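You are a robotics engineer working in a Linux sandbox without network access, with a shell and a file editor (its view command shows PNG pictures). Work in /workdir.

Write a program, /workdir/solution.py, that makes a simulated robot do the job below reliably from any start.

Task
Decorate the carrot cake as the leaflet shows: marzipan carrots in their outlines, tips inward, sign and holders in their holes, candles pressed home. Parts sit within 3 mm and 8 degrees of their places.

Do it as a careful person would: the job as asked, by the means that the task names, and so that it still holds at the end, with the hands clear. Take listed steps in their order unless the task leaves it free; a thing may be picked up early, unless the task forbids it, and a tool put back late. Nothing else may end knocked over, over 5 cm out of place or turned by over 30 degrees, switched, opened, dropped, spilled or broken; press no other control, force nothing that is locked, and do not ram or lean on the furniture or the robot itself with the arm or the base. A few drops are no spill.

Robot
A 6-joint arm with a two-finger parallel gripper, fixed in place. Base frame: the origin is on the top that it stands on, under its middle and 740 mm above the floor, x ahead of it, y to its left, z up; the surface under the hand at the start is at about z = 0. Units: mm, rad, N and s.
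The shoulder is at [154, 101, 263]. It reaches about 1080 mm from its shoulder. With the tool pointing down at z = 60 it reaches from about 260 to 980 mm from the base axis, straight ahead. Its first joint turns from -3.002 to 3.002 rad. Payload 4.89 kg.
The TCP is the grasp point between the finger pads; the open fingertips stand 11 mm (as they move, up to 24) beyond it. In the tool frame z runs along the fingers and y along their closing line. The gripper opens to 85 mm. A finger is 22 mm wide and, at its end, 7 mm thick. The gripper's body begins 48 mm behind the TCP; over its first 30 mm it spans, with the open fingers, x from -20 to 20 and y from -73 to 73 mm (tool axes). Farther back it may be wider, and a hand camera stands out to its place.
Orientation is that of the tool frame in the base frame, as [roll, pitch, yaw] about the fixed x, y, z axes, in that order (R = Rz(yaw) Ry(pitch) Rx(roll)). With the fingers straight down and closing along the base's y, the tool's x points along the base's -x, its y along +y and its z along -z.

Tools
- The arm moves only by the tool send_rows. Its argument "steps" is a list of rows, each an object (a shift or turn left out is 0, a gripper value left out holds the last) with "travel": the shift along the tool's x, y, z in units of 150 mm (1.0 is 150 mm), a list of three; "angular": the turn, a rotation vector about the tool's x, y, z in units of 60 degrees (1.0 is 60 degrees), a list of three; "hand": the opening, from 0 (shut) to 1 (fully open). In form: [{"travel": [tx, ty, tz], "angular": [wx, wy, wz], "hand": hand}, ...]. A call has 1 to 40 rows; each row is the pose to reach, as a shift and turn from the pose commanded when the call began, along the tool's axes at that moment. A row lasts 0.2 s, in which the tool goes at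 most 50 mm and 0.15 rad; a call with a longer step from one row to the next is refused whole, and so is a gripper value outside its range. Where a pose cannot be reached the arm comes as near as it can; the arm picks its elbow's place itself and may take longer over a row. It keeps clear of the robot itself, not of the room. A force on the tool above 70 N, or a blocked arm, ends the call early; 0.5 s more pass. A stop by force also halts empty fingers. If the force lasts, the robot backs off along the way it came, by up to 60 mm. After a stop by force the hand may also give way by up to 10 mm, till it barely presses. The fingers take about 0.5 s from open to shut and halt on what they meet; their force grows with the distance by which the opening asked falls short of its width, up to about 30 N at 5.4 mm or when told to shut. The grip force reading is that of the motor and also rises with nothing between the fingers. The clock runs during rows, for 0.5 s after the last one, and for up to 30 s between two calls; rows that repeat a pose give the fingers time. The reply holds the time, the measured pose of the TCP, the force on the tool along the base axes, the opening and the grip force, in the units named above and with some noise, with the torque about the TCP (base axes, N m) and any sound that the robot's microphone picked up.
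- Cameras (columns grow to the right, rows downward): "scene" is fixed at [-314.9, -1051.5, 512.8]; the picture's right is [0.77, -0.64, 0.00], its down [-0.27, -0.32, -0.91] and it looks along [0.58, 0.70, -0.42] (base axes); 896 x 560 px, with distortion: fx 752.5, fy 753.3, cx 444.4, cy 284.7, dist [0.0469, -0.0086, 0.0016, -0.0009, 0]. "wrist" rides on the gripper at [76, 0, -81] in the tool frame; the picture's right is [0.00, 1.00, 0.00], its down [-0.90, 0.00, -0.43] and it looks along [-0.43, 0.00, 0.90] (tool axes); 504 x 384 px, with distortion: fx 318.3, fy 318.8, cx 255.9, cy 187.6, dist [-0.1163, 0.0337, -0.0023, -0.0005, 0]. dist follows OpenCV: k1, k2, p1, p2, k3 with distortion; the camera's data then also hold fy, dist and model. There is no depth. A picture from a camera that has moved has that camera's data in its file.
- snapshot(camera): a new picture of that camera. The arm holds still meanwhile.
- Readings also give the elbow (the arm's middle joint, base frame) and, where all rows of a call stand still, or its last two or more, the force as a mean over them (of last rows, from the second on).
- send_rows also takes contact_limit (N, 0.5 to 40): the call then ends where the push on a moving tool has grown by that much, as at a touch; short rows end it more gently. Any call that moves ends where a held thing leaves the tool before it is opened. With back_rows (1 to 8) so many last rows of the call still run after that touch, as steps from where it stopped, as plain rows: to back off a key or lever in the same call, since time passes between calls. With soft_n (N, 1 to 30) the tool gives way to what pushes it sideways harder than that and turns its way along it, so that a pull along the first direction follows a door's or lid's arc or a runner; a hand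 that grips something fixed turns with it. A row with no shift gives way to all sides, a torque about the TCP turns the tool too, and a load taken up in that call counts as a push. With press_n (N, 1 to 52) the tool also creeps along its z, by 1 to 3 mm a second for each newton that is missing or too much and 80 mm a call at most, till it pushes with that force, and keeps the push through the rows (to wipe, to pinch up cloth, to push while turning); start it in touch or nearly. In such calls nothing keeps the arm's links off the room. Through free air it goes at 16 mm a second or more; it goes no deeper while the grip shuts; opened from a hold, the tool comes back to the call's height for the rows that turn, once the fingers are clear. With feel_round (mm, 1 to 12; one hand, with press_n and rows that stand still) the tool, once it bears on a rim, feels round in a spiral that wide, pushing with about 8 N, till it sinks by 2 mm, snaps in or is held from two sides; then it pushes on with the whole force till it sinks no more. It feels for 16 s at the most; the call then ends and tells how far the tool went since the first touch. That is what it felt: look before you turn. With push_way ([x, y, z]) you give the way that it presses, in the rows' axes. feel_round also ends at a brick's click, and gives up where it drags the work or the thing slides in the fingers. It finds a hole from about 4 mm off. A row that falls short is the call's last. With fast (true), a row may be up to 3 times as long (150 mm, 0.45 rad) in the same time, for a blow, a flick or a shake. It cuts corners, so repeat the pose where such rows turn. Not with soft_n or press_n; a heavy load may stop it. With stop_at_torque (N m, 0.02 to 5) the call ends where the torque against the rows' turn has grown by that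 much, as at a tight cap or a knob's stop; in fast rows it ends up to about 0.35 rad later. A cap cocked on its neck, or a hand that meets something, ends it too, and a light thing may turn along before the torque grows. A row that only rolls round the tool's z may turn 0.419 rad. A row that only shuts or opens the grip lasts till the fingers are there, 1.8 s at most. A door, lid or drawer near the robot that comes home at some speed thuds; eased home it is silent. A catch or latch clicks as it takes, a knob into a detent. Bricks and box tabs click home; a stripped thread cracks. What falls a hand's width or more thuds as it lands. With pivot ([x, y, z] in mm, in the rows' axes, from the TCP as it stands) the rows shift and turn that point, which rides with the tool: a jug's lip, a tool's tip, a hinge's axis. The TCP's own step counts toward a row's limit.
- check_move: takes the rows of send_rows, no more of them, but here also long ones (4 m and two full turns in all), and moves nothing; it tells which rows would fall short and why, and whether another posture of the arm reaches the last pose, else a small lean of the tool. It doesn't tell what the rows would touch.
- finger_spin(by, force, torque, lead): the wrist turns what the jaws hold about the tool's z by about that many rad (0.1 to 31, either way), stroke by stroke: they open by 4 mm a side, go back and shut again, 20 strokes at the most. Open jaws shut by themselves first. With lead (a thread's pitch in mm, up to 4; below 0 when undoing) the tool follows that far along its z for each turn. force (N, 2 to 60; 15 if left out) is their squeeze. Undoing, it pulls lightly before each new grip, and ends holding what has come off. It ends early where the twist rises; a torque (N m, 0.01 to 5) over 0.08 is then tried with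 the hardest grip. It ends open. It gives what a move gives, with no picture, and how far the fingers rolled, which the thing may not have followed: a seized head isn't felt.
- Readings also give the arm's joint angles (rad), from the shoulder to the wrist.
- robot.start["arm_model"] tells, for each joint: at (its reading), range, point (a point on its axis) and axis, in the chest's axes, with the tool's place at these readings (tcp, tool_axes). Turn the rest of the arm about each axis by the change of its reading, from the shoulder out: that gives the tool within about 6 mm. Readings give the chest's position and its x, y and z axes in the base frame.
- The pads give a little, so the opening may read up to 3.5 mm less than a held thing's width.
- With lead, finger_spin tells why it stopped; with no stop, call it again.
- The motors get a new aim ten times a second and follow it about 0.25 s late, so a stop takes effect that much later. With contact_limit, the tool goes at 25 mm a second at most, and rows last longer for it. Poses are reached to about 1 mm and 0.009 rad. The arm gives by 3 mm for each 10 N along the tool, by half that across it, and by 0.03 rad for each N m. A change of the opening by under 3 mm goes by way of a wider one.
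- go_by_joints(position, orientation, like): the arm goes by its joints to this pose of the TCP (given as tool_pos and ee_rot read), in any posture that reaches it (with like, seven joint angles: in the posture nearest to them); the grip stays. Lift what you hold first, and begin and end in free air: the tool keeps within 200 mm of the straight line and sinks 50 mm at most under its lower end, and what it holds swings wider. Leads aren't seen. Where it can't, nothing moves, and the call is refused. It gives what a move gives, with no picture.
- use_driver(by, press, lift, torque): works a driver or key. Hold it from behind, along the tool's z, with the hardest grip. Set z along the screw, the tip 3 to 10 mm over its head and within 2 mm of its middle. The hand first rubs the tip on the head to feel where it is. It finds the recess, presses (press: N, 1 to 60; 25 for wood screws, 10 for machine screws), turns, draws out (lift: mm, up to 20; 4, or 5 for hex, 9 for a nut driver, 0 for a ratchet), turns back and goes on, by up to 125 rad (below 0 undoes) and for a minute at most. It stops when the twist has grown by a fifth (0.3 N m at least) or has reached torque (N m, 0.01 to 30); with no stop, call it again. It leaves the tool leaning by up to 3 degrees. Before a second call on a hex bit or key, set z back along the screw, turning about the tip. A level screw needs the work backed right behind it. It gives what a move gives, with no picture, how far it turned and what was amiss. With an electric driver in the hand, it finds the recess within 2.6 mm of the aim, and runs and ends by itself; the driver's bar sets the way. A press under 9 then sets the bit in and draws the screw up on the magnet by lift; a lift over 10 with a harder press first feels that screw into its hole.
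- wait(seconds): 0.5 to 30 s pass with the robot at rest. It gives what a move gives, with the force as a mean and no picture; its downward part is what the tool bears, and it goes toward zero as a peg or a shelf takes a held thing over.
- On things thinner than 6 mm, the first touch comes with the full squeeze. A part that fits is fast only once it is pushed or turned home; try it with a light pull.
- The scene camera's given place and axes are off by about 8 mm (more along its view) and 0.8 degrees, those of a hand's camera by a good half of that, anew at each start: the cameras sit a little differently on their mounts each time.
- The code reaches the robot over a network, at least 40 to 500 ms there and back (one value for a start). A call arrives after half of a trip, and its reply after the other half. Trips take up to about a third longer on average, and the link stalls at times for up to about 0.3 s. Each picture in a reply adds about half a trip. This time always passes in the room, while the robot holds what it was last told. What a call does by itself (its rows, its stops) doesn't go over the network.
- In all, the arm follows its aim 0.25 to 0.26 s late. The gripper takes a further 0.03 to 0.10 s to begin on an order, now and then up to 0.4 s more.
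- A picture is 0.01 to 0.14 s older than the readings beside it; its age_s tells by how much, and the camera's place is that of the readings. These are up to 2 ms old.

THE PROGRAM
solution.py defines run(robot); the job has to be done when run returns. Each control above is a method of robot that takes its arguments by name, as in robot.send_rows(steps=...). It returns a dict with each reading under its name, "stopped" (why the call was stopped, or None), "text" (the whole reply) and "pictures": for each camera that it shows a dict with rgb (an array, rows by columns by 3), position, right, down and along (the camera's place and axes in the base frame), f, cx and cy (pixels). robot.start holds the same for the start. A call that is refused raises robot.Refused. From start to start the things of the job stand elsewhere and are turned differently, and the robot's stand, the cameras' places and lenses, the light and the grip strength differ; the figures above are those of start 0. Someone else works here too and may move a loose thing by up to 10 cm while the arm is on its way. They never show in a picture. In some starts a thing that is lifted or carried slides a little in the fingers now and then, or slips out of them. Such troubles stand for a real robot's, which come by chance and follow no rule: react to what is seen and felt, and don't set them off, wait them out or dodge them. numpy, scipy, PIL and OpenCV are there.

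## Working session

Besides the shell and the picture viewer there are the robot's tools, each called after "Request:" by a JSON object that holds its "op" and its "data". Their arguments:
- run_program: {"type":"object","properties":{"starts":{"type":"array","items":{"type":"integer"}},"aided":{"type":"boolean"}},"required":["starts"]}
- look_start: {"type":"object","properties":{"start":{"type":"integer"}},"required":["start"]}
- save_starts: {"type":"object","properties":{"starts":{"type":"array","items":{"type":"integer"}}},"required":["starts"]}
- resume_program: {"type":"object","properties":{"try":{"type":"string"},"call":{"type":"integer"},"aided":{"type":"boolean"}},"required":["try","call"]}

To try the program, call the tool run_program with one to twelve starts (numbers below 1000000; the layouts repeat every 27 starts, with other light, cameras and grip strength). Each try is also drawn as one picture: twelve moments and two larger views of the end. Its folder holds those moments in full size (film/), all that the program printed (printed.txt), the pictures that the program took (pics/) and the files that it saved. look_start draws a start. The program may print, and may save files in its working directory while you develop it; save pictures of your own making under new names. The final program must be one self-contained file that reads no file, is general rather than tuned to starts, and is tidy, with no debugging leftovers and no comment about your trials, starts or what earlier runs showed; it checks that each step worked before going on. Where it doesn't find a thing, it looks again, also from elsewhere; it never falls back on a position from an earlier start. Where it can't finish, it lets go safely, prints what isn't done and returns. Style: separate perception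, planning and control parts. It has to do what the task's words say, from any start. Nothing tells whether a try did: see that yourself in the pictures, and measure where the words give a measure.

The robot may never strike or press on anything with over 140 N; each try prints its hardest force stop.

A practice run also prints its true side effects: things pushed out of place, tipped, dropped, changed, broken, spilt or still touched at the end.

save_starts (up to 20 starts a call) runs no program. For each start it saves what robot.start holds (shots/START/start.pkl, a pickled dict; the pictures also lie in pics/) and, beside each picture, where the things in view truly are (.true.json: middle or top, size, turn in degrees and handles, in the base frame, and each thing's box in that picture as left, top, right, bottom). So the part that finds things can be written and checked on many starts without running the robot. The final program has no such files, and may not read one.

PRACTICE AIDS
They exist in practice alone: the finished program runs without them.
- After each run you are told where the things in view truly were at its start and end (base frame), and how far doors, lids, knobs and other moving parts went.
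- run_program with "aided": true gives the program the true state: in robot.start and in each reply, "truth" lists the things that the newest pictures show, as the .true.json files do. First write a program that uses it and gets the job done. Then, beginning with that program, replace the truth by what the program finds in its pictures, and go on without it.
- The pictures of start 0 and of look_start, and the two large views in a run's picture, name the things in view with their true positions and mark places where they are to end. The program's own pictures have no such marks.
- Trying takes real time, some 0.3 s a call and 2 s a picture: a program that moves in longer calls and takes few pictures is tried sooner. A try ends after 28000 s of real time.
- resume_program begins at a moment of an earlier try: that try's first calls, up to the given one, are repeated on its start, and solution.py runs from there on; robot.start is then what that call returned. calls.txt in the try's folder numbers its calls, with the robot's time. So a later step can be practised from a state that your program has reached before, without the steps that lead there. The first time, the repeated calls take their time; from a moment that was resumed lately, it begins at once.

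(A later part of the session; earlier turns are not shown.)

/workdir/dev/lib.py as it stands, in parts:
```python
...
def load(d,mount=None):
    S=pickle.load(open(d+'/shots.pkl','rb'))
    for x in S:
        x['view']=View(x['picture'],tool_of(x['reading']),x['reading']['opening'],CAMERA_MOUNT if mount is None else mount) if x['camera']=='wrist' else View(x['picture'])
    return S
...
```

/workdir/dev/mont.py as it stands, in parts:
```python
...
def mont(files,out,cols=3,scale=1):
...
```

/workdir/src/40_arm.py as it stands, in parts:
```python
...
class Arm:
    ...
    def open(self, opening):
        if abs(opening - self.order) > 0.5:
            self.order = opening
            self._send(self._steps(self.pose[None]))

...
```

```bash
cd /workdir; grep -vE '^   #' runs/012_start12/log.txt | cut -c1-190 | grep -v SEATED | head -120
```

```text
BEARINGS mount [-2.4  1.5 -1.2] [-0.4  0.4 -0.3] cake [ 529.9 -134.4   76.3] [ -5.   -4.2 -79.4] board [ 479.7 -313.2] [([530.0, -138.0, 44.0], -170.0), ([480.0, -312.0, 16.0], -180.0)]
EXAMINE carrot [ 768.3 -204.1    6.5] tilt 0 yaw -139 err [ 0.   0.2 -0.5] ttilt 0 tyaw -139.0
TAKE carrot grip 0 w16 o32 0 pad(0,4)
CONFIRM carrot [ 768.4 -204.2    6.5] tilt 0 yaw -139 err [ 0.1  0.1 -0.5] ttilt 0 tyaw -139.0
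TOOK True 15.3
HOVER seat 2 drop 0.0 6 part tilt 6
INHAND 0.88 shift [-0.3  0.1  0.4] [-0.2  0.1  0.4] prior err [-0.9 -0.2  0.9] ttilt 6 tyaw -170.0
LOWERED True [0. 0.] 
CAKE [ 0.1  0.1 -0.1] [-0.  -0.   0.1]
EXAMINE carrot [ 592.7 -432.3   16.5] tilt 0 yaw 20 err [ 0.   0.  -0.5] ttilt 0 tyaw 20.0
TAKE carrot grip 0 w16 o32 0 pad(0,4)
CONFIRM carrot [ 592.7 -432.2   16.5] tilt 0 yaw 20 err [-0.   0.1 -0.5] ttilt 0 tyaw 20.0
TOOK True 15.5
HOVER seat 0 drop 0.0 5 part tilt 6
INHAND 0.88 shift [ 0.7  0.2 -1.2] [-0.3  4.8  0.2] prior err [-0.2 -0.2  0.3] ttilt 7 tyaw 10.0
LOWERED True [0. 0.] 
CAKE [-0.   0.  -0.4] [ 0.   0.1 -0. ]
EXAMINE carrot [ 785.2 -437.5    6.5] tilt 0 yaw -11 err [ 0.3  0.5 -0.5] ttilt 0 tyaw -11.0
TAKE carrot grip 0 w16 o32 0 pad(0,4)
CONFIRM carrot [ 785.2 -437.4    6.5] tilt 0 yaw -11 err [ 0.3  0.6 -0.5] ttilt 0 tyaw -11.0
TOOK True 15.8
HOVER seat 1 drop 0.0 5^ part tilt 6
INHAND 0.85 shift [ 0.   0.2 -0.1] [-0.2  3.5 -0.4] prior err [ 0.4  0.4 -0.5] ttilt 6 tyaw 101.0
LOWERED True [0. 0.] 
CAKE [-0.1 -0.1  0.2] [ 0.  -0.1  0. ]
EXAMINE holder [ 461.3 -302.8   18. ] tilt 90 yaw 142 err [-0.1  0.4  0. ] ttilt 92 tyaw -128.0
TAKE holder grip 0 w16 o32 15v pad(0,4)
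CONFIRM holder [ 461.4 -302.9   18. ] tilt 90 yaw 143 err [-0.   0.3  0.1] ttilt 92 tyaw -128.0
TOOK True 16.3
HOVER seat 1 drop 6.0 69^ part tilt 6
INHAND 0.11 shift [ 1.4 -0.   0.8] [-0.   0.1 -0.1] prior err [-0.   0.8 -0.6] ttilt 8 tyaw 143.0
LOWERED False [0. 0.] 
HOVER seat 1 drop 6.0 70^ part tilt 6
INHAND 0.29 shift [-2.4 -0.  -1.3] [0.  1.5 0.3] prior err [ 0.1  0.7 -0.6] ttilt 8 tyaw 143.0
LOWERED False [0. 0.] 
HOVER seat 1 drop 6.0 69^ part tilt 6
INHAND 0.13 shift [ 1.7 -0.   0.9] [-0.   0.2 -0.2] prior err [ 0.4  0.4 -0.9] ttilt 8 tyaw 143.0
LOWERED True [1.6 0. ] 
CAKE [0.2 0.  0.1] [-0.  -0.1 -0.1]
EXAMINE holder [ 289.2 -123.    26. ] tilt 0 yaw 155 err [ 0.2  0.  -0.5] ttilt 0 tyaw 48.0
TAKE holder grip 0 w16 o32 14^ pad(-0,9)
CONFIRM holder [ 289.2 -123.1   26. ] tilt 0 yaw 140 err [ 0.2 -0.1 -0.5] ttilt 0 tyaw 48.0
TOOK True 15.6
HOVER seat 2 drop 3.0 12^ part tilt 6
INHAND 0.78 shift [ 1.2  0.1 -0.2] [-0.3  1.6 -0. ] prior err [ 0.4 -0.3  0.6] ttilt 6 tyaw 105.0
CAKE NOT CONFIRMED
CAKE [-0.1 -0.1  0. ] [-0.1  0.   0.1]
HOVER seat 2 drop 3.0 12^ part tilt 6
INHAND 0.80 shift [ 1.1  0.1 -0.1] [-0.3  1.3 -0.1] prior err [ 1.3 -0.1  0.8] ttilt 7 tyaw 105.0
LOWERED False [0. 0.] 
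HOVER seat 2 drop 3.0 13^ part tilt 6
INHAND 0.76 shift [ 1.4  0.1 -0.4] [-0.5  1.5 -0.1] prior err [ 0.8 -0.5  0.6] ttilt 6 tyaw 105.0
LOWERED False [1.6 0. ] 
HOVER seat 2 drop 3.0 12^ part tilt 6
INHAND 0.79 shift [ 1.2  0.1 -0.2] [-0.5  1.4 -0.1] prior err [ 1.  -0.1  0.2] ttilt 6 tyaw 105.0
LOWERED False [-1.6  0. ] 
HOVER seat 2 drop 3.0 12^ part tilt 6
INHAND 0.77 shift [ 1.3  0.1 -0.3] [-0.2  1.4 -0. ] prior err [ 1.1 -0.5  0.5] ttilt 6 tyaw 105.0
LOWERED False [0.  1.6] 
HOVER seat 2 drop 3.0 12^ part tilt 6
INHAND 0.77 shift [ 1.3  0.1 -0.2] [-0.4  1.1 -0.1] prior err [ 1.2 -0.6  0.3] ttilt 6 tyaw 105.0
LOWERED False [ 0.  -1.6] 
HOVER seat 2 drop 3.0 12^ part tilt 6
INHAND 0.72 shift [ 1.2  0.1 -0.1] [-0.2  1.5 -0.1] prior err [ 0.9 -0.3  0.2] ttilt 6 tyaw 105.0
LOWERED False [3.2 0. ] 
HOVER seat 2 drop 3.0 12^ part tilt 6
INHAND 0.73 shift [1.  0.1 0.1] [-0.8  1.4 -0.2] prior err [ 0.8 -0.2  0.5] ttilt 6 tyaw 105.0
LOWERED False [-3.2  0. ] 
PRINT Trying again: the holder does not go into its place.
PRINT Stopped: the hand cannot bring the holder there. Not on the cake: 3 holder(s), 1 sign(s), 4 candle(s).
real 695 cpu 94 shots 48 clock 535.5
```

```bash
cd /workdir; grep -vE '^   #' runs/012_start7/log.txt | cut -c1-190 | awk '/SEATED/{n++; if(n>66||n<4)print; next}{print}' | head -140
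```

```text
BEARINGS mount [ 1.1 -1.2 -6.7] [-0.2  0.1  0.2] cake [ 517.6 -147.2   78.7] [-0.  -0.1 45. ] board [ 518.  -147.6] [([518.0, -147.0, 46.0], -45.0), ([518.0, -147.0, 16.0], -45.0)]
EXAMINE carrot [ 332.9 -221.6    6.5] tilt 0 yaw 138 err [-0.4  0.1 -0.5] ttilt 0 tyaw 138.0
TAKE carrot grip 0 w16 o32 0 pad(0,4)
CONFIRM carrot [ 332.9 -221.6    6.5] tilt 0 yaw 138 err [-0.4  0.  -0.5] ttilt 0 tyaw 138.0
PRINT Trying again: the fingers did not get hold of the carrot.
EXAMINE carrot [ 295.  -176.6    6.5] tilt 0 yaw -39 err [ 0.1 -0.4 -0.5] ttilt 0 tyaw -39.0
TAKE carrot grip 0 w16 o25 0 pad(-2,4)
CONFIRM carrot [ 295.  -176.6    6.5] tilt 0 yaw -39 err [ 0.1 -0.5 -0.5] ttilt 0 tyaw -39.0
TOOK True 15.6
HOVER seat 2 drop 0.0 0 part tilt 0
INHAND 0.85 shift [ 1.1  0.1 -1.7] [0.  2.1 0.8] prior err [-0.4 -0.5 -0.4] ttilt 1 tyaw -46.0
LOWERED True [0. 0.] 
CAKE [ 0.1 -0.1 -0.4] [ 0.1  0.1 -0.1]
  SEATED carrot 2 0.81 [ 1.1 -0.4  1.9] [-1.6  0.3 -0.8] err [ 0.4 -0.3 -0.4] ttilt 0 tyaw -46.0
EXAMINE carrot [ 280.6 -217.9    6.5] tilt 0 yaw 144 err [-0.3  0.2 -0.5] ttilt 0 tyaw 144.0
TAKE carrot grip 0 w16 o32 0 pad(0,4)
CONFIRM carrot [ 280.7 -217.8    6.5] tilt 0 yaw 144 err [-0.3  0.2 -0.5] ttilt 0 tyaw 144.0
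TOOK True 15.6
HOVER seat 1 drop 0.0 0 part tilt 0
INHAND 0.91 shift [ 0.5  0.  -0.8] [-0.1 -0.9 -0. ] prior err [-0.  -0.5 -0.2] ttilt 1 tyaw -135.0
CAKE NOT CONFIRMED
CAKE [ 0.2 -0.   0.1] [0.1 0.2 0.1]
HOVER seat 1 drop 0.0 0 part tilt 0
INHAND 0.92 shift [ 0.6  0.  -0.9] [-0.1 -0.8 -0.1] prior err [-0.3 -0.5 -0.5] ttilt 1 tyaw -135.0
LOWERED True [0. 0.] 
CAKE [-0.2  0.2 -0.1] [-0.1 -0.3  0. ]
  SEATED carrot 2 0.80 [ 1.  -0.3  1.6] [-0.2  0.7 -0.7] err [ 0.3  0.  -0.7] ttilt 0 tyaw -46.0
  SEATED carrot 1 0.81 [-0.7 -0.1  2.3] [-0.7 -1.4  0. ] err [-0.1  0.5  0. ] ttilt 0 tyaw -135.0
EXAMINE carrot [380.4  49.8  16.5] tilt 2 yaw -175 err [-0.7  0.3 -0.4] ttilt 0 tyaw -175.0
TAKE carrot grip 0 w16 o32 1 pad(0,4)
CONFIRM carrot [380.4  49.7  16.5] tilt 2 yaw -175 err [-0.6  0.2 -0.4] ttilt 0 tyaw -175.0
TOOK True 15.5
HOVER seat 0 drop 0.0 0 part tilt 0
INHAND 0.93 shift [0.1 0.1 0. ] [ 0.5 -0.2 -2.3] prior err [-0.5 -0.2  0.5] ttilt 3 tyaw 138.0
CAKE NOT CONFIRMED
CAKE [-0.1 -0.1  0. ] [-0.1 -0.1 -0. ]
HOVER seat 0 drop 0.0 0 part tilt 0
INHAND 0.93 shift [-0.   0.   0.2] [ 0.5 -0.3 -2.2] prior err [-1.1 -0.1  0.9] ttilt 4 tyaw 137.0
LOWERED True [0. 0.] 
CAKE [-0.   0.2  0.2] [-0.1  0.  -0. ]
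EXAMINE holder [587.9 -10.7  18.1] tilt 90 yaw 24 err [ 0.2 -0.5  0.1] ttilt 90 tyaw 114.0
TAKE holder grip 0 w16 o32 0 pad(0,5)
CONFIRM holder [588.  -10.6  18.1] tilt 90 yaw 24 err [ 0.3 -0.5  0.1] ttilt 90 tyaw 114.0
TOOK True 15.8
HOVER seat -1 drop 0.5 0 part tilt 90
EXAMINE holder [384.3 142.5   8. ] tilt 90 yaw 89 err [ 0.2 -0.   0. ] ttilt 90 tyaw 180.0
TAKE holder grip 0 w16 o32 15v pad(0,4)
CONFIRM holder [384.2 142.5   8. ] tilt 90 yaw 89 err [ 0.1 -0.   0. ] ttilt 90 tyaw 180.0
TOOK True 15.5
HOVER seat 2 drop 6.0 75^ part tilt 0
INHAND 0.47 shift [-1.4 -0.   0.5] [ 0.   1.3 -0. ] prior err [-0.1  0.7  0.5] ttilt 0 tyaw 173.0
LOWERED True [0. 0.] 
CAKE [ 0.  -0.2 -0.3] [-0.  0.  0.]
EXAMINE holder [ 746.5 -271.4    8. ] tilt 90 yaw 179 err [0.  0.4 0. ] ttilt 92 tyaw -91.0
TAKE holder grip 0 w16 o32 15 pad(8,1)
CONFIRM holder [ 746.6 -271.3    8.1] tilt 90 yaw 179 err [0.1 0.5 0.1] ttilt 92 tyaw -91.0
TOOK True 15.7
HOVER seat -1 drop 0.5 14 part tilt 90
EXAMINE holder [ 683.  -405.5    8. ] tilt 90 yaw 180 err [ 0.5  0.4 -0. ] ttilt 90 tyaw -90.0
TAKE holder grip 0 w16 o32 29v pad(2,3)
CONFIRM holder [ 683.1 -405.6    8. ] tilt 90 yaw 180 err [0.6 0.3 0. ] ttilt 90 tyaw -90.0
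TOOK True 15.3
HOVER seat 0 drop 6.0 59^ part tilt 0
INHAND 0.54 shift [ 0.  -0.  -0.2] [-0.1 -0.1 -0.1] prior err [-0.6  0.4 -0.6] ttilt 0 tyaw -141.0
CAKE NOT CONFIRMED
CAKE [-0.2 -0.3  0.3] [-0.2  0.2  0. ]
HOVER seat 0 drop 6.0 59^ part tilt 0
INHAND 0.59 shift [ 0.2 -0.  -0.4] [-0.  -0.5  0.1] prior err [-0.1  0.  -0.9] ttilt 1 tyaw 159.0
LOWERED True [0. 0.] 
CAKE [ 0.2  0.2 -0.3] [ 0.2 -0.1  0. ]
EXAMINE holder [ 709.  -356.5    7. ] tilt 180 yaw 3 err [-0.  -0.5 -0.5] ttilt 180 tyaw -71.0
TAKE holder grip 0 w16 o32 29v pad(8,3)
CONFIRM holder [ 709.  -356.5    7. ] tilt 180 yaw 14 err [-0.  -0.5 -0.5] ttilt 180 tyaw -71.0
TOOK True 15.9
HOVER seat -1 drop 9.0 44^ part tilt 105
EXAMINE holder [ 780.4 -428.6    8. ] tilt 90 yaw 60 err [-0.4  0.2  0. ] ttilt 90 tyaw -30.0
TAKE holder grip 0 w16 o32 30v pad(2,3)
CONFIRM holder [ 780.4 -428.6    8. ] tilt 90 yaw 60 err [-0.4  0.2  0. ] ttilt 90 tyaw -30.0
TOOK True 15.9
HOVER seat 3 drop 6.0 59^ part tilt 0
INHAND 0.57 shift [-0.1 -0.   0.1] [-0.1  0.2 -0.2] prior err [-0.   0.3  0.6] ttilt 2 tyaw 98.0
CAKE NOT CONFIRMED
CAKE [0.1 0.1 0.1] [-0.  -0.4 -0. ]
HOVER seat 3 drop 6.0 59^ part tilt 0
INHAND 0.57 shift [-0.3 -0.1 -0.1] [-0.1 -0.2 -0.4] prior err [-0.9  1.   0.6] ttilt 2 tyaw 83.0
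LOWERED False [0. 0.] 
HOVER seat 3 drop 6.0 60^ part tilt 0
INHAND 0.57 shift [-0.3 -0.1 -0.1] [-0.1 -0.2 -0.4] prior err [-0.2  0.6  0.4] ttilt 1 tyaw 83.0
LOWERED True [1.6 0. ] 
CAKE [-0.2 -0.2  0.2] [ 0.1  0.3 -0.1]
EXAMINE holder [ 778.1 -313.4   26. ] tilt 0 yaw 24 err [ 0.1  0.6 -0.5] ttilt 1 tyaw -33.0
TAKE holder grip 0 w16 o32 0 pad(0,9)
CONFIRM holder [ 778.  -313.3   26. ] tilt 0 yaw 1 err [-0.   0.7 -0.5] ttilt 1 tyaw -33.0
TOOK True 15.7
HOVER seat 1 drop 3.0 0 part tilt 0
INHAND 0.41 shift [-0.2 -0.1 -0.3] [-0.1 -0.7 -0. ] prior err [-0.   0.2 -0.4] ttilt 1 tyaw -37.0
LOWERED True [0. 0.] 
CAKE [ 0.   0.1 -0.1] [-0.1  0.2  0.1]
EXAMINE sign [458.8  49.2  67.4] tilt 3 yaw 45 err [-1.1  0.4 -0.6] ttilt 3 tyaw -45.0
TAKE sign grip 0 w4 o20 3 pad(0,17)
CONFIRM sign [458.8  49.2  67.3] tilt 3 yaw 45 err [-1.   0.5 -0.7] ttilt 3 tyaw -45.0
TOOK True 3.9
HOVER seat 0 drop 0.0 0 part tilt 0
INHAND 0.66 shift [-1.5 -0.   0.2] [ 0.3 -0.5 -0.3] prior err [ 0.3 -0.6 -0.5] ttilt 0 tyaw -45.0
LOWERED True [0. 0.] 
CAKE [0.4 0.1 0.2] [ 0.1 -0.1 -0. ]
EXAMINE candle [ 669.5 -292.    40. ] tilt 0 yaw 3 err [-0.5  0.  -1. ] ttilt 0 tyaw 135.0
TAKE candle grip 0 w8 o24 0 pad(0,17)
CONFIRM candle [ 669.6 -292.    39.9] tilt 0 yaw 61 err [-0.4 -0.  -1.1] ttilt 0 tyaw 135.0
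TOOK True 7.6
HOVER seat 1 drop 0.0 0 part tilt 0
INHAND 0.39 shift [-0.6  0.  -0.3] [ 0.9 -1.1  0.1] prior err [ 0.7  0.8 -1.5] ttilt 0 tyaw 149.0
LOWERED True [0. 0.] heard: snap
CAKE [-0.3 -0.1  0. ] [0.  0.  0.1]
EXAMINE candle [ 708.7 -253.3   40.4] tilt 0 yaw -119 err [-0.3 -0.3 -0.6] ttilt 0 tyaw 135.0
TAKE candle grip 0 w8 o24 0 pad(0,17)
CONFIRM candle [ 708.6 -253.2   40.4] tilt 0 yaw -106 err [-0.4 -0.2 -0.6] ttilt 0 tyaw 135.0
TOOK True 7.7
HOVER seat 2 drop 0.0 0 part tilt 0
INHAND 0.65 shift [-0.2 -0.1 -0. ] [ 0.1 -1.3  0. ] prior err [ 0.4 -0.2 -1.1] ttilt 0 tyaw 135.0
LOWERED True [0. 0.] heard: snap
CAKE [ 0.  -0.   0.2] [ 0. -0. -0.]
EXAMINE candle [ 630.5 -331.    40.6] tilt 1 yaw -129 err [-0.5 -0.  -0.4] ttilt 0 tyaw 135.0
TAKE candle grip 0 w8 o24 0 pad(0,17)
CONFIRM candle [ 630.6 -331.1   40.6] tilt 1 yaw -132 err [-0.4 -0.1 -0.4] ttilt 0 tyaw 135.0
TOOK True 8.2
HOVER seat 0 drop 0.0 0 part tilt 0
INHAND 0.60 shift [-0.9 -0.  -0.6] [ 0.  -0.9 -0. ] prior err [-0.4 -0.2 -1.3] ttilt 1 tyaw 134.0
LOWERED True [0. 0.] heard: snap
CAKE [ 0.1 -0.1 -0.2] [ 0.1 -0.1  0. ]
EXAMINE candle [ 591.7 -370.    40.1] tilt 0 yaw 49 err [-0.3 -0.  -0.9] ttilt 0 tyaw 135.0
TAKE candle grip 0 w8 o24 0 pad(0,17)
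CONFIRM candle [ 591.7 -370.    40.3] tilt 0 yaw 126 err [-0.3 -0.  -0.7] ttilt 0 tyaw 135.0
TOOK True 8.2
HOVER seat 3 drop 0.0 0 part tilt 0
INHAND 0.52 shift [ 0.6 -0.1  0.6] [ 0.6 -1.5  0. ] prior err [-1.2 -1.3 -0.6] ttilt 1 tyaw 137.0
LOWERED True [0. 0.] heard: snap
CAKE [-0.2  0.4 -0.2] [-0.1  0.  -0.1]
  SEATED carrot 2 0.80 [ 1.2 -0.3  1.2] [-0.7  1.5 -0.2] err [ 0.2 -0.1 -0.7] ttilt 0 tyaw -46.0
  SEATED carrot 1 0.87 [-0.5 -0.2  1.3] [ 0.6 -0.6 -0.3] err [-0.5  0.4 -0.7] ttilt 0 tyaw -135.0
```

```bash
cd /workdir; grep -n -m1 'did not get hold' runs/012_start7/log.txt; awk '/^TAKE carrot/{n++} n==1' runs/012_start7/log.txt | cut -c1-260 | head -24; echo; awk '/^HOVER seat 2 drop 3/{n++} n==2||n==3' runs/012_start12/log.txt | cut -c1-260 | head -40
```

```text
44:PRINT Trying again: the fingers did not get hold of the carrot.
TAKE carrot grip 0 w16 o32 0 pad(0,4)
   #33 t=80.6 rows 1  [386.7, -240.2, 92.2] [-180.   -0.  100.] F [-0.6, -0.2, 0.0] o 32.0 0.1  ['mean force: [-0.28, -0.2, 0.25]']
   #35 t=83.2 rows 7  [331.5, -220.5, 96.1] [-180.    0.  138.] F [-1.6, 0.9, -0.5] o 32.0 0.1  
   #36 snap 10 wrist take/confirm
CONFIRM carrot [ 332.9 -221.6    6.5] tilt 0 yaw 138 err [-0.4  0.  -0.5] ttilt 0 tyaw 138.0
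   #37 t=85.0 rows 2  [331.6, -220.3, 97.0] [-180.    0.  138.] F [-0.3, 0.2, 0.4] o 32.0 0.1  
   #38 t=88.4 rows 13 {'contact_limit': 4.0} [332.0, -219.7, 39.0] [-180.    0.  138.] F [0.0, 0.3, -0.1] o 32.0 0.1  
   #39 t=89.6 rows 2  [330.8, -219.7, 38.2] [-180.    0.  138.] F [-0.3, 0.4, -0.4] o 32.0 0.1  
   #40 t=90.8 rows 2  [331.2, -220.6, 38.0] [-180.    0.  138.] F [-0.4, 0.1, 0.1] o 32.0 0.1  
   #41 t=91.9 rows 2  [331.6, -220.9, 39.1] [-180.    0.  138.] F [0.6, 0.9, 0.2] o 32.0 0.0  
   #42 t=93.1 rows 2  [332.0, -219.3, 38.8] [-180.    0.  138.] F [0.3, -0.5, -0.3] o 32.0 0.1  
   #43 t=95.5 rows 8 {'contact_limit': 4.0} [331.4, -220.5, 26.9] [-180.    0.  138.] F [-0.4, 0.4, -0.3] o 32.0 0.1  
   #44 t=96.6 rows 2  [330.8, -219.7, 25.8] [-180.    0.  138.] F [0.0, -1.1, -0.6] o 32.0 0.0  
   #45 t=97.8 rows 2  [331.4, -220.6, 27.1] [-180.    0.  138.] F [-0.3, 0.3, -0.3] o 32.0 0.0  
   #46 t=99.0 rows 2  [331.4, -220.6, 27.1] [-180.    0.  138.] F [-1.0, -1.2, -0.2] o 32.0 0.0  
   #47 t=100.1 rows 2  [332.3, -220.2, 25.9] [-180.    0.  138.] F [0.6, 0.4, 0.0] o 32.0 0.1  
   #48 t=101.3 rows 1  [332.2, -220.2, 25.9] [-180.    0.  138.] F [0.2, -0.9, 0.3] o 0.0 16.4  ['mean force: [0.09, -0.08, 0.11]']
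   #49 t=102.5 rows 1  [332.2, -220.1, 25.9] [-180.    0.  138.] F [-0.1, -0.1, 0.2] o 32.0 0.1  ['mean force: [-0.13, 0.05, 0.14]']
   #50 t=104.7 rows 7  [331.0, -219.9, 96.7] [180.  -0. 138.] F [0.4, 0.2, 0.4] o 32.0 0.1  
PRINT Trying again: the fingers did not get hold of the carrot.
   #52 t=106.4 rows 2  [305.8, -187.9, 96.6] [180.   0. 140.] F [0.3, -0.3, -0.9] o 32.0 0.0  
   #53 t=107.8 rows 1  [305.8, -188.0, 96.6] [180.   0. 140.] F [0.6, -1.1, 0.3] o 85.5 0.0  ['mean force: [-0.01, -0.07, 0.36]']
   #54 snap 11 wrist examine
   #56 t=112.1 rows 13  [349.6, -200.7, 92.6] [ 180.   -0. -140.] F [-0.8, -0.7, -0.8] o 85.5 0.1  

HOVER seat 2 drop 3.0 12^ part tilt 6
   #266 snap 41 wrist seat
INHAND 0.80 shift [ 1.1  0.1 -0.1] [-0.3  1.3 -0.1] prior err [ 1.3 -0.1  0.8] ttilt 7 tyaw 105.0
   #267 t=432.5 rows 6  [488.7, -101.4, 121.6] [-175.  -12.  144.] F [-1.0, 0.2, -0.5] o 15.6 25.0  
   #268 t=433.6 rows 2  [488.2, -101.5, 120.7] [-175.  -12.  144.] F [-0.4, 0.3, -0.4] o 15.6 25.0  
   #269 t=434.8 rows 2  [489.2, -101.3, 121.0] [-175.  -12.  144.] F [-0.5, 1.5, 0.3] o 15.6 25.1  
   #270 t=435.9 rows 2  [489.2, -101.3, 121.1] [-175.  -12.  144.] F [0.0, 0.2, 0.4] o 15.6 24.5  
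   #271 t=437.0 rows 2  [489.3, -102.2, 121.0] [-175.  -12.  144.] F [-0.4, 1.2, -0.1] o 15.6 24.7  
   #272 t=440.9 rows 24 {'contact_limit': 3.0} [489.4, -103.1, 108.0] [-175.  -12.  144.] F [1.0, -0.4, -0.4] o 15.6 24.6 STOP stopped in row 16: the force on the tool changed by as much as was asked; the commanded pose now lies on the row's line, as far along
   #273 t=442.6 rows 5  [488.6, -102.0, 121.3] [-175.  -12.  144.] F [-0.9, 0.6, 0.1] o 15.6 25.0  
   #274 t=444.0 rows 3  [489.6, -98.6, 142.6] [-175.  -11.  144.] F [0.8, -0.5, 0.4] o 15.6 25.3  
LOWERED False [0. 0.] 
   #276 t=445.7 rows 2  [489.0, -98.6, 144.2] [-175.  -11.  144.] F [-0.5, 1.0, -0.2] o 15.6 25.0  
   #277 t=446.8 rows 2  [488.2, -99.0, 144.0] [-175.  -12.  144.] F [0.0, 0.3, -0.5] o 15.6 25.4  
HOVER seat 2 drop 3.0 13^ part tilt 6
   #278 snap 42 wrist seat
INHAND 0.76 shift [ 1.4  0.1 -0.4] [-0.5  1.5 -0.1] prior err [ 0.8 -0.5  0.6] ttilt 6 tyaw 105.0
   #279 t=449.2 rows 6  [487.6, -100.4, 120.9] [-175.  -11.  144.] F [0.3, -0.7, 0.2] o 15.6 24.6  
   #280 t=450.3 rows 2  [486.7, -100.8, 121.0] [-175.  -11.  144.] F [0.8, -0.5, -0.3] o 15.6 24.7  
   #281 t=451.5 rows 2  [487.7, -100.2, 121.0] [-175.  -11.  144.] F [-0.6, 0.2, 0.7] o 15.6 24.5  
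   #282 t=452.6 rows 2  [487.1, -100.5, 120.7] [-175.  -11.  144.] F [-0.2, 0.4, 0.0] o 15.6 25.0  
   #283 t=455.0 rows 24 {'contact_limit': 3.0} [487.7, -101.3, 114.9] [-175.  -11.  144.] F [1.0, 0.4, 0.7] o 15.6 24.7 STOP stopped in row 8: the force on the tool changed by as much as was asked; the commanded pose now lies on the row's line, as far along as
   #284 t=456.4 rows 3  [486.8, -100.4, 121.3] [-175.  -11.  144.] F [-0.3, 0.4, -0.9] o 15.6 25.4  
   #285 t=457.7 rows 3  [488.4, -99.0, 143.9] [-175.  -12.  144.] F [0.0, 1.1, 0.6] o 15.6 24.7  
LOWERED False [1.6 0. ] 
   #287 t=459.4 rows 2  [488.3, -99.0, 143.8] [-175.  -12.  144.] F [0.1, -0.5, -0.6] o 15.6 24.9  
   #288 t=460.6 rows 2  [489.1, -98.5, 143.7] [-175.  -11.  144.] F [-0.4, -0.4, 0.5] o 15.6 24.6  
```

```bash
cd /workdir; ls runs/012_start12; grep -E 'snap [0-9]+ wrist seat' runs/012_start12/log.txt | head -20; cat dev/mont.py; cat src/22_find.py
```

```text
calls.txt
film
film.png
log.txt
pics
printed.txt
shots.pkl
solution.py
   #57 snap 12 wrist seat
   #101 snap 18 wrist seat
   #146 snap 24 wrist seat
   #191 snap 30 wrist seat
   #202 snap 31 wrist seat
   #214 snap 32 wrist seat
   #256 snap 38 wrist seat
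   #259 snap 39 wrist seat/track_cake
   #262 snap 40 wrist seat/track_cake
   #266 snap 41 wrist seat
   #278 snap 42 wrist seat
   #289 snap 43 wrist seat
   #301 snap 44 wrist seat
   #313 snap 45 wrist seat
   #325 snap 46 wrist seat
   #337 snap 47 wrist seat
import sys
from PIL import Image, ImageDraw
def mont(files,out,cols=3,scale=1):
    ims=[Image.open(f).convert('RGB') if isinstance(f,str) else Image.fromarray(f) for f in files]
    w=max(i.width for i in ims);h=max(i.height for i in ims)
    w=int(w*scale);h=int(h*scale)
    W=Image.new('RGB',(w*cols,h*((len(ims)+cols-1)//cols)))
    for k,i in enumerate(ims):
        j=i.resize((int(i.width*scale),int(i.height*scale)),Image.LANCZOS)
        if isinstance(files[k],str): ImageDraw.Draw(j).text((3,3),files[k].split('/')[-1],fill=(255,255,0))
        W.paste(j,((k%cols)*w,(k//cols)*h))
    W.save(out)
if __name__=='__main__':
    mont(sys.argv[4:],sys.argv[1],int(sys.argv[2]),float(sys.argv[3]))


class Plan:
    """Colour evidence from some views, laid out on a level plane."""

    def __init__(self, views, colours, middle, reach, cell):
        self.cell, steps = cell, np.arange(-reach, reach + cell / 2, cell)
        self.points = middle + np.stack(np.broadcast_arrays(steps[None], steps[:, None], 0), axis=-1)
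        total, count = 0, 0
        for view in views:
            pixels = view.project(self.points)
            layers = np.stack([view.clear * view.colour(name) for name in colours] + [view.clear], axis=-1)
            values = view.read(layers, pixels)
            total, count = total + values[..., :-1], count + values[..., -1:]
        self.evidence = (total / np.maximum(count, 1)).astype(np.float32)

    def match(self, pattern, radius, turns):
        """The pose at which a pattern (points -> weights of the colours) fits best, and its score."""
        half = int(radius / self.cell)
        steps = np.arange(-half, half + 1) * self.cell
        flat = np.stack(np.meshgrid(steps, steps), axis=-1)
        best = (-np.inf, None)
        for angle in np.arange(turns) * 2 * np.pi / turns:
            weights = pattern(flat @ turn(Z, angle)[:2, :2]).astype(np.float32)
            scores = cv2.matchTemplate(self.evidence, weights, cv2.TM_CCORR) / np.maximum(weights, 0).sum()
            _, score, _, (column, row) = cv2.minMaxLoc(scores)
            if score > best[0]:
                best = (score, shift(self.points[row + half, column + half]) @ turn(Z, angle))
        return best[1], best[0]


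def within(points, low, high):
    return np.all((points > low) & (points < high), axis=-1)


def board_pattern(points):
    """Weights of wood, table and cream round the board's middle."""
    board, paper = within(points, -BOARD_HALF, BOARD_HALF), within(points, *PAPER)
    border = within(points, -BOARD_HALF - 50, BOARD_HALF + 50) & ~board
    leaflet = border & within(points, [BOARD_HALF[0], -200], [np.inf, 200])
    areas = np.stack([board & ~paper, paper, border & ~leaflet, leaflet], axis=-1)
    return areas @ np.array([[1, -1, 0], [-1, -1, 1], [-1, 0.3, 0], [-0.5, -0.5, 0.5]])


def find_board(views):
    """The board's rough pose, or None."""
    plan = Plan(views, ("wood", "table", "cream"), np.array([300, 0, BOARD_TOP]), 1050, 5.0)
    pose, score = plan.match(board_pattern, 350, 120)
    return shift([0, 0, -BOARD_TOP]) @ pose if score > 0.25 else None


def border_marks(view, world, reach):
    """Where the wood ends at the board's edge and at the paper, sought up to `reach` mm to either side."""
    marks, steps = [], np.linspace(-reach - 2, reach + 2, 41)
    for (low, high), sense, step_down in (((-BOARD_HALF, BOARD_HALF), 1, BOARD_TOP), (PAPER, -1, 0)):
        points, directions = along_polygon(corners([*low, BOARD_TOP], [*high, BOARD_TOP])[[0, 4, 6, 2]], 10)
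        outward = sense * np.cross(directions, Z)
        points[:, 2] -= step_down * (dot(carry(inverse(world.board), view.eye) - points, outward) > 0)
        pixels = view.project(carry(world.board, points[:, None] + outward[:, None] * steps[:, None]))
        wood = view.read(view.colour("wood"), pixels)
        fall = np.minimum(wood[:, :-8], wood[:, 2:-6]) - np.maximum(wood[:, 6:-2], wood[:, 8:])
        fall = np.maximum(fall - 0.5, 0) * (view.read(view.clear, pixels).min(axis=1, keepdims=True) > 0.5)
        fall *= np.abs(np.arange(fall.shape[1]) - fall.argmax(axis=1)[:, None]) < 4
        found = points + outward * (fall @ steps[4:-4] / np.maximum(fall.sum(axis=1), 1e-6))[:, None]
        placed = carry(world.board, points)
        seen = (fall.sum(axis=1) > 0) & world.in_sight(view.eye, placed + Z)
        normals = normals_in(view, placed, directions @ world.board[:3, :3].T)
        marks.append(Marks(view, points[seen], view.project(carry(world.board, found))[seen], normals[seen]))
    return [some for some in marks if len(some.points)]


def fit_board(views, world):
    """The board's pose near the believed one, and the count of marks that bear it out."""
    belief, trial = Belief(world.board, [15, 15, 0.01, 1e-5, 1e-5, 0.03]), World(world.board, world.cake)
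    for reach in (60, 40, 25, 12, 6, 4):
        marks = [some for view in views for some in border_marks(view, trial, reach)]
        trial.board = adjust(trial.board, marks, belief, reach / 5)
    return trial.board, sum(np.sum(np.abs(some.misfit(trial.board)) < 3) for some in marks)


def colour_cast(views, board):
    """The tones that white has in these views, as told by the table round the board."""
    points = grid(np.arange(-280, 140, 8), np.arange(-330, 300, 8), [0])
    points = carry(board, points[~within(points[:, :2], -BOARD_HALF - 40, BOARD_HALF + 40)])
    samples = []
    for view in views:
        pixels = view.project(points)
        light, red, blue = (view.read(tone, pixels) for tone in view.tones)
        plain = (view.read(view.clear, pixels) > 0.9) & (light > 70) & (light < 245) & (red < 0.02)
        samples.append(np.c_[red, blue][plain])
    samples = np.concatenate(samples)
    return np.median(samples, axis=0) - TABLE_TONES if len(samples) > 50 else views[0].cast


def outline_points(spacing):
    """Points on the three outlines in the cake's frame, and the lines' directions there."""
    points, directions = along_polygon(np.c_[OUTLINE, np.full(len(OUTLINE), OUTLINE_LEVEL)], spacing)
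    turns = turn(Z, np.array(OUTLINE_HEADINGS))
    return carry(turns, points).reshape(-1, 3), carry(turns, directions).reshape(-1, 3)


def cake_pattern(points):
    """Weights of ring, outline and cream on the cake's top; it may be decorated or bare."""
    ring = KDTree(RINGS[:, :2]).query(points)[0] < RING_RADIUS + 1
    line = KDTree(outline_points(1.0)[0][:, :2]).query(points)[0]
    icing = (np.linalg.norm(points, axis=-1) < 72) & ~ring & (line > 3)
    areas = np.stack([ring, line < 3, icing, icing & (line > 11)], axis=-1)
    return areas @ np.array([[4, 0, 0], [0, 6, 0], [0, -0.6, 0.15], [-0.8, 0, 0]])


def spot_cake(view, near, reach):
    """The rough pose of what looks most like the cake within `reach` of a point, and its score."""
    middle = np.array([*near[:2], BOARD_TOP + RING_LEVEL])
    return Plan([view], ("ring", "outline", "cream"), middle, reach + 80, 2.5).match(cake_pattern, 75, 90)


def ring_marks(view, cake, free):
    """The middles of those rings that a view shows whole."""
    patch = grid(*[np.arange(-9, 9.1, 0.75)] * 2, [0])
    patch = patch[np.linalg.norm(patch, axis=1) < 9]
    middles = RINGS.copy()
    for _ in range(5):
        pixels = view.project(carry(cake, middles[:, None] + patch))
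        weights = view.read(view.colour("ring"), pixels)
        middles += weights @ patch / np.maximum(weights.sum(axis=1, keepdims=True), 1)
    share = weights.mean(axis=1) / (RING_RADIUS / 9) ** 2
    whole = (view.read(free, pixels).min(axis=1) > 0.5) & (share > 0.65) & (share < 1.5)
    return Marks(view, np.repeat(RINGS[whole], 2, axis=0),
                 np.repeat(view.project(carry(cake, middles[whole])), 2, axis=0),
                 np.tile(np.eye(2), (whole.sum(), 1)), weight=3.0)


def outline_marks(view, cake, free, reach):
    """The middle of the outlines' piping, sought up to `reach` mm to either side."""
    points, directions = outline_points(6.0)
    across, steps = np.cross(directions, Z), np.linspace(-reach, reach, 21)
    pixels = view.project(carry(cake, points[:, None] + across[:, None] * steps[:, None]))
    profile = view.read(view.colour("outline"), pixels)
    weights = np.maximum(profile - 0.5 * profile.max(axis=1, keepdims=True), 0)
    seen = (profile.max(axis=1) > 0.12) & (view.read(free, pixels).min(axis=1) > 0.5)
    seen &= weights[:, [0, -1]].max(axis=1) == 0
    found = points + across * (weights @ steps / np.maximum(weights.sum(axis=1), 1e-6))[:, None]
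    normals = normals_in(view, carry(cake, points), directions @ cake[:3, :3].T)
    return Marks(view, points[seen], view.project(carry(cake, found))[seen], normals[seen])


def cake_marks(views, cake, covers, reach):
    """Marks on the cake's top wherever none of the convex shapes in `covers` hides it."""
    marks = []
    for view in views:
        free = view.clear * view.uncovered(covers, 1)
        marks += [ring_marks(view, cake, free), outline_marks(view, cake, free, reach)]
    return [some for some in marks if len(some.points)]


def fit_cake(views, belief, covers=()):
    """The cake's pose near a believed one, and the marks that bear it out."""
    cake = belief.pose
    for reach, tolerance in ((7, 3), (6, 2), (5, 1), (3.5, 0.7), (3, 0.5)):
        marks = cake_marks(views, cake, covers, reach)
        cake = adjust(cake, marks, belief, tolerance)
    return cake, marks


def support(all_marks, pose):
    """The weighted count of marks that agree with a pose."""
    return sum(marks.weight * np.sum(np.abs(marks.misfit(pose)) < 1) for marks in all_marks)


def cake_alone(view, near):
    """The cake's pose by one close view of its bare top, and the marks; None if it is not there."""
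    cake, marks = fit_cake([view], Belief(spot_cake(view, near, 130)[0], [10, 10, 6, 0.1, 0.1, 0.1]))
    return (cake, marks) if support(marks, cake) > 45 else None


def calibrate(views, all_marks, cake):
    """The camera's mount and the cake's pose that bring marks from several views into line."""
    mount = CAMERA_MOUNT
    nominal = Belief(CAMERA_MOUNT, [8, 8, 8, 0.015, 0.015, 0.015])
    for tolerance in (10, 10, 3, 1, 0.5, 0.5, 0.5):
        slopes, misfits = nominal.rows(mount)
        rows = [(np.c_[np.zeros((6, 6)), slopes], misfits)]
        for marks in all_marks:
            misfit = marks.misfit(cake)
            weights = robust_weights(marks, misfit, tolerance)
            slopes = np.c_[marks.slopes(cake, cake), -marks.slopes(cake, marks.view.camera)]
            rows.append((slopes * weights[:, None], misfit * weights))
        step = solve(rows)
        cake, mount = nudged(cake, step[:6]), nudged(mount, step[6:])
        for view in views:
            view.camera = view.tool @ mount
    return mount, cake
```

```bash
cd /workdir; for r in 012_start12 012_start7; do echo $r; grep -B2 -A0 -E "contact_limit': (3|8).0" runs/$r/log.txt | grep -v '^--' | awk '{ if ($0 ~ /contact_limit/) {print prev; print $0; print ""} prev=$0}' | sed -E 's/stopped in row ([0-9]+).*/row \1/; s/\{.contact_limit.: ([0-9.]+)\}/CL\1/' | cut -c1-130 | paste - - - | awk '{$1=$1};1' | cut -c1-230 ; done
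```

```text
012_start12
#62 t=136.1 rows 2 [479.5, -140.3, 106.8] [-174. -1. -169.] F [-0.4, 0.4, -0.7] o 15.3 24.5 #63 t=138.0 rows 7 CL3.0 [478.8, -141.4, 103.3] [-174. -1. -169.] F [0.6, 1.2, 1.0] o 15.3 24.8 STOP row 6
#106 t=197.5 rows 2 [580.1, -121.8, 105.0] [-174. -1. -170.] F [0.6, -0.4, -0.1] o 15.5 24.6 #107 t=199.7 rows 7 CL3.0 [579.5, -122.4, 101.1] [-174. -1. -170.] F [0.7, 0.2, 0.2] o 15.5 25.0 STOP row 7
#151 t=262.8 rows 2 [520.3, -82.2, 100.6] [179. -6. -79.] F [0.2, 0.6, -0.1] o 15.8 25.0 #152 t=264.6 rows 7 CL3.0 [520.5, -82.4, 96.8] [179. -6. -79.] F [0.9, -0.8, -0.9] o 15.8 24.8 STOP row 6
#195 t=329.3 rows 2 [488.4, -190.5, 121.0] [170. -69. 65.] F [-0.5, -0.1, 0.2] o 16.3 24.7 #196 t=332.2 rows 21 CL3.0 [488.4, -191.5, 112.5] [170. -70. 65.] F [0.4, 0.2, -0.3] o 16.3 24.8 STOP row 11
#207 t=345.5 rows 2 [488.2, -190.5, 121.0] [170. -70. 65.] F [0.7, 0.2, -0.1] o 16.3 24.7 #208 t=348.1 rows 21 CL3.0 [488.1, -191.4, 114.3] [170. -70. 65.] F [0.3, -0.5, -0.7] o 16.3 24.9 STOP row 10
#219 t=361.2 rows 2 [489.1, -189.5, 121.0] [170. -70. 65.] F [-0.5, 0.0, -0.7] o 16.3 24.5 #220 t=366.2 rows 21 CL3.0 [489.3, -191.2, 101.4] [170. -70. 65.] F [-0.4, -0.1, 0.3] o 16.3 24.6
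#271 t=437.0 rows 2 [489.3, -102.2, 121.0] [-175. -12. 144.] F [-0.4, 1.2, -0.1] o 15.6 24.7 #272 t=440.9 rows 24 CL3.0 [489.4, -103.1, 108.0] [-175. -12. 144.] F [1.0, -0.4, -0.4] o 15.6 24.6 STOP row 16
#282 t=452.6 rows 2 [487.1, -100.5, 120.7] [-175. -11. 144.] F [-0.2, 0.4, 0.0] o 15.6 25.0 #283 t=455.0 rows 24 CL3.0 [487.7, -101.3, 114.9] [-175. -11. 144.] F [1.0, 0.4, 0.7] o 15.6 24.7 STOP row 8
#294 t=467.5 rows 2 [489.1, -102.1, 121.0] [-175. -11. 144.] F [0.5, -0.6, -2.0] o 15.6 24.9 #295 t=470.6 rows 24 CL3.0 [489.9, -103.3, 111.4] [-175. -11. 144.] F [-1.7, 1.8, -1.3] o 15.6 24.5 STOP row 12
#306 t=483.3 rows 2 [487.6, -103.2, 121.3] [-175. -11. 144.] F [1.2, 0.4, 0.5] o 15.6 25.0 #307 t=486.1 rows 24 CL3.0 [488.6, -103.5, 113.1] [-175. -11. 144.] F [0.8, 0.1, -0.2] o 15.6 24.8 STOP row 10
#318 t=498.7 rows 2 [489.7, -99.9, 121.2] [-175. -12. 144.] F [1.0, 0.4, 0.1] o 15.6 24.9 #319 t=502.8 rows 24 CL3.0 [489.6, -102.5, 107.8] [-175. -12. 144.] F [-0.2, -1.4, 0.0] o 15.6 24.4 STOP row 17
#330 t=515.7 rows 2 [485.7, -99.8, 120.4] [-175. -12. 144.] F [-0.2, 0.0, -0.1] o 15.6 24.5 #331 t=517.7 rows 24 CL3.0 [486.2, -100.0, 116.5] [-175. -12. 144.] F [-1.1, 0.4, 0.2] o 15.6 24.6 STOP row 6
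#342 t=530.2 rows 2 [491.9, -102.4, 120.8] [-175. -12. 144.] F [-0.4, 0.3, 0.0] o 15.6 24.9 #343 t=532.6 rows 24 CL3.0 [491.4, -102.7, 114.6] [-175. -12. 144.] F [-1.0, 0.4, 0.1] o 15.6 24.7 STOP row 9
012_start7
#84 t=153.4 rows 2 [552.8, -181.2, 108.2] [-180. 0. 135.] F [-0.4, 0.6, -0.2] o 15.6 20.9 #85 t=155.6 rows 7 CL3.0 [552.3, -182.3, 104.7] [-180. 0. 135.] F [-0.5, 0.9, 0.4] o 15.6 20.7 STOP row 7
#137 t=231.2 rows 2 [481.7, -182.5, 107.4] [-180. -1. -135.] F [-0.4, 0.1, 0.4] o 15.6 20.8 #138 t=233.2 rows 7 CL3.0 [481.8, -182.6, 104.7] [-180. -1. -135.] F [-0.4, 0.6, 0.3] o 15.6 20.7 STOP row 6
#191 t=307.3 rows 2 [481.9, -110.7, 107.6] [180. -0. 135.] F [0.5, 0.5, -0.4] o 15.5 20.4 #192 t=309.1 rows 7 CL3.0 [481.9, -110.8, 105.4] [180. -0. 135.] F [0.5, 0.0, -0.2] o 15.5 20.2 STOP row 5
#270 t=447.8 rows 2 [517.7, -219.8, 117.5] [-179. -75. 89.] F [0.9, -1.1, -0.4] o 15.5 20.4 #271 t=452.8 rows 21 CL3.0 [517.7, -220.4, 98.3] [-179. -75. 89.] F [-0.3, -0.7, 0.3] o 15.5 20.9
#357 t=594.7 rows 2 [508.2, -109.5, 119.6] [180. -60. 61.] F [-0.5, 0.8, -0.4] o 15.3 20.7 #358 t=599.7 rows 21 CL3.0 [508.2, -109.6, 101.0] [180. -60. 61.] F [0.2, -0.3, -0.3] o 15.3 20.6
#445 t=759.1 rows 2 [478.4, -161.3, 120.3] [180. -60. 135.] F [0.4, 0.5, 0.3] o 15.9 20.7 #446 t=762.4 rows 21 CL3.0 [477.7, -160.8, 109.7] [180. -60. 135.] F [0.7, 0.3, 0.2] o 15.9 20.7 STOP row 12
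#457 t=775.8 rows 2 [476.8, -160.2, 119.6] [179. -60. 136.] F [-0.4, -0.2, -0.1] o 15.9 21.1 #458 t=780.8 rows 21 CL3.0 [477.1, -160.3, 100.5] [179. -60. 136.] F [0.1, 0.2, 0.8] o 15.9 21.0
#501 t=842.5 rows 2 [571.7, -147.0, 127.2] [-180. 0. -0.] F [0.1, 0.0, -0.6] o 15.7 20.5 #502 t=848.0 rows 24 CL3.0 [572.1, -147.3, 104.7] [-180. 0. -0.] F [0.8, 0.2, 0.7] o 15.7 20.7
#547 t=918.2 rows 2 [562.0, -101.2, 154.7] [-180. -0. -45.] F [-0.1, -1.0, 0.5] o 3.9 17.2 #548 t=925.8 rows 35 CL3.0 [562.8, -101.8, 123.2] [-180. -0. -45.] F [0.8, 1.1, 0.1] o 3.9 17.0 STOP row 34
#591 t=987.8 rows 2 [571.4, -147.4, 149.3] [ 180. 0. -135.] F [-0.2, 0.9, 0.2] o 7.6 20.8 #592 t=992.1 rows 18 CL3.0 [571.5, -147.0, 135.0] [ 180. 0. -135.] F [-0.5, -0.3, 0.4] o 7.6 20.9 STOP row 18
#635 t=1053.0 rows 2 [517.9, -201.1, 149.3] [ 180. -0. -120.] F [0.8, -0.3, -0.2] o 7.7 20.8 #636 t=1057.5 rows 18 CL3.0 [519.1, -200.8, 135.4] [ 180. -0. -120.] F [0.9, -0.1, 0.4] o 7.7 21.6 STOP row 18
#679 t=1120.3 rows 2 [517.4, -92.6, 150.2] [-180. 0. -135.] F [-0.4, -0.6, 0.5] o 8.2 20.9 #680 t=1124.7 rows 18 CL3.0 [517.9, -93.0, 135.0] [-180. 0. -135.] F [-0.5, -1.0, 0.4] o 8.2 20.9 ['heard: snap']
#724 t=1191.6 rows 2 [463.9, -148.0, 149.7] [-180. -0. 45.] F [-0.1, 0.5, 0.4] o 8.2 21.2 #725 t=1195.8 rows 18 CL3.0 [463.1, -147.6, 135.9] [-180. 0. 45.] F [-0.1, -1.5, 0.7] o 8.2 20.4 STOP row 17
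```

```bash
cd /workdir; cat > dev/shots.py <<'EOF'
import sys,pickle
from mont import mont
d=sys.argv[1]; S=pickle.load(open(f'/workdir/runs/{d}/shots.pkl','rb'))
idx=[int(a) for a in sys.argv[4:]]
mont([S[i]['picture']['rgb'] for i in idx],'/workdir/pics/a.png',int(sys.argv[2]),float(sys.argv[3]))
EOF
./py dev/shots.py 012_start12 3 1.2 30 33 34 39 40 41
```

```text
(no output)
```

View /workdir/pics/a.png

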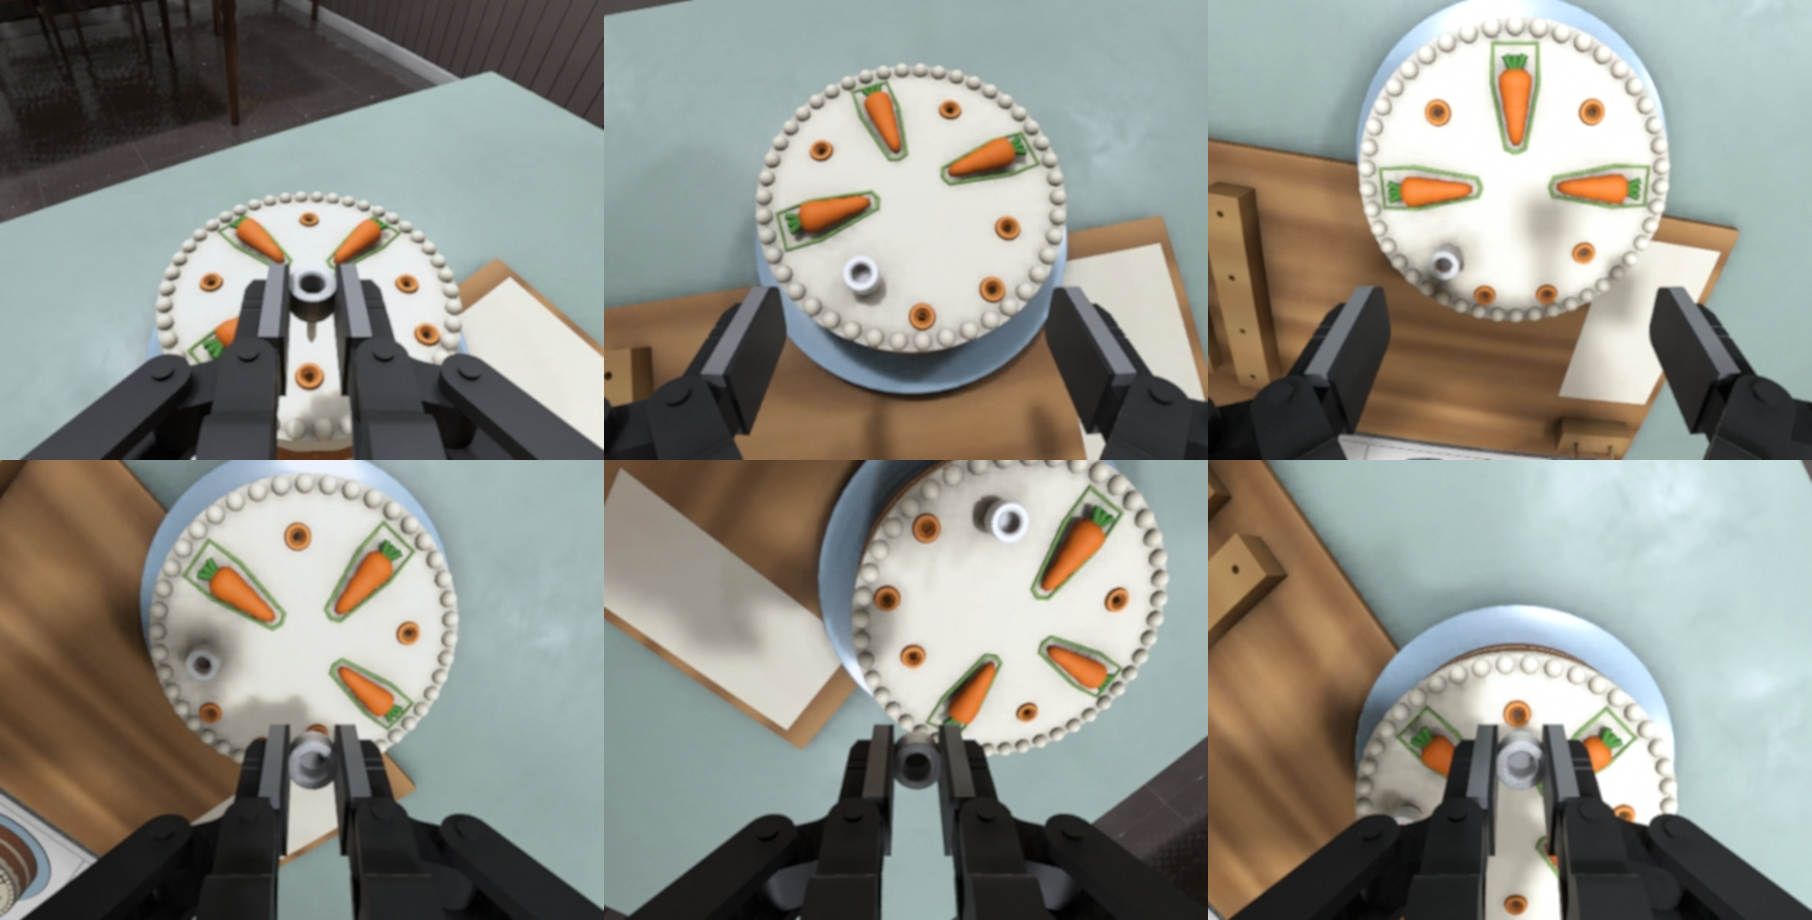

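```bash
cd /workdir; sed -n 1,4p runs/012_start12/calls.txt | cut -c1-200; grep -nE '^ *(26[4-9]|27[0-4])\b' runs/012_start12/calls.txt | cut -c1-160; cp solution.py dev/solution_012.py; cat dev/build.py py
```

```text
1 4.0 s check_move
2 5.3 s send_rows
3 5.6 s snapshot
4 7.9 s check_move
264:264 428.8 s send_rows
265:265 430.0 s send_rows
266:266 430.2 s snapshot
267:267 432.5 s send_rows
268:268 433.6 s send_rows
269:269 434.8 s send_rows
270:270 435.9 s send_rows
271:271 437.0 s send_rows
272:272 440.9 s send_rows
273:273 442.6 s send_rows
274:274 444.0 s send_rows
import glob,sys
src=''.join(open(f).read() for f in sorted(glob.glob('/workdir/src/*.py')))
for f in sys.argv[1:]: src+='\n\n'+open(f).read()
open('/workdir/solution.py','w').write(src)
compile(src,'solution.py','exec'); print(len(src.splitlines()),'lines')
#!/bin/bash
PYTHONPATH=$PYTHONPATH:/workdir/dev exec python3 "$@"
```

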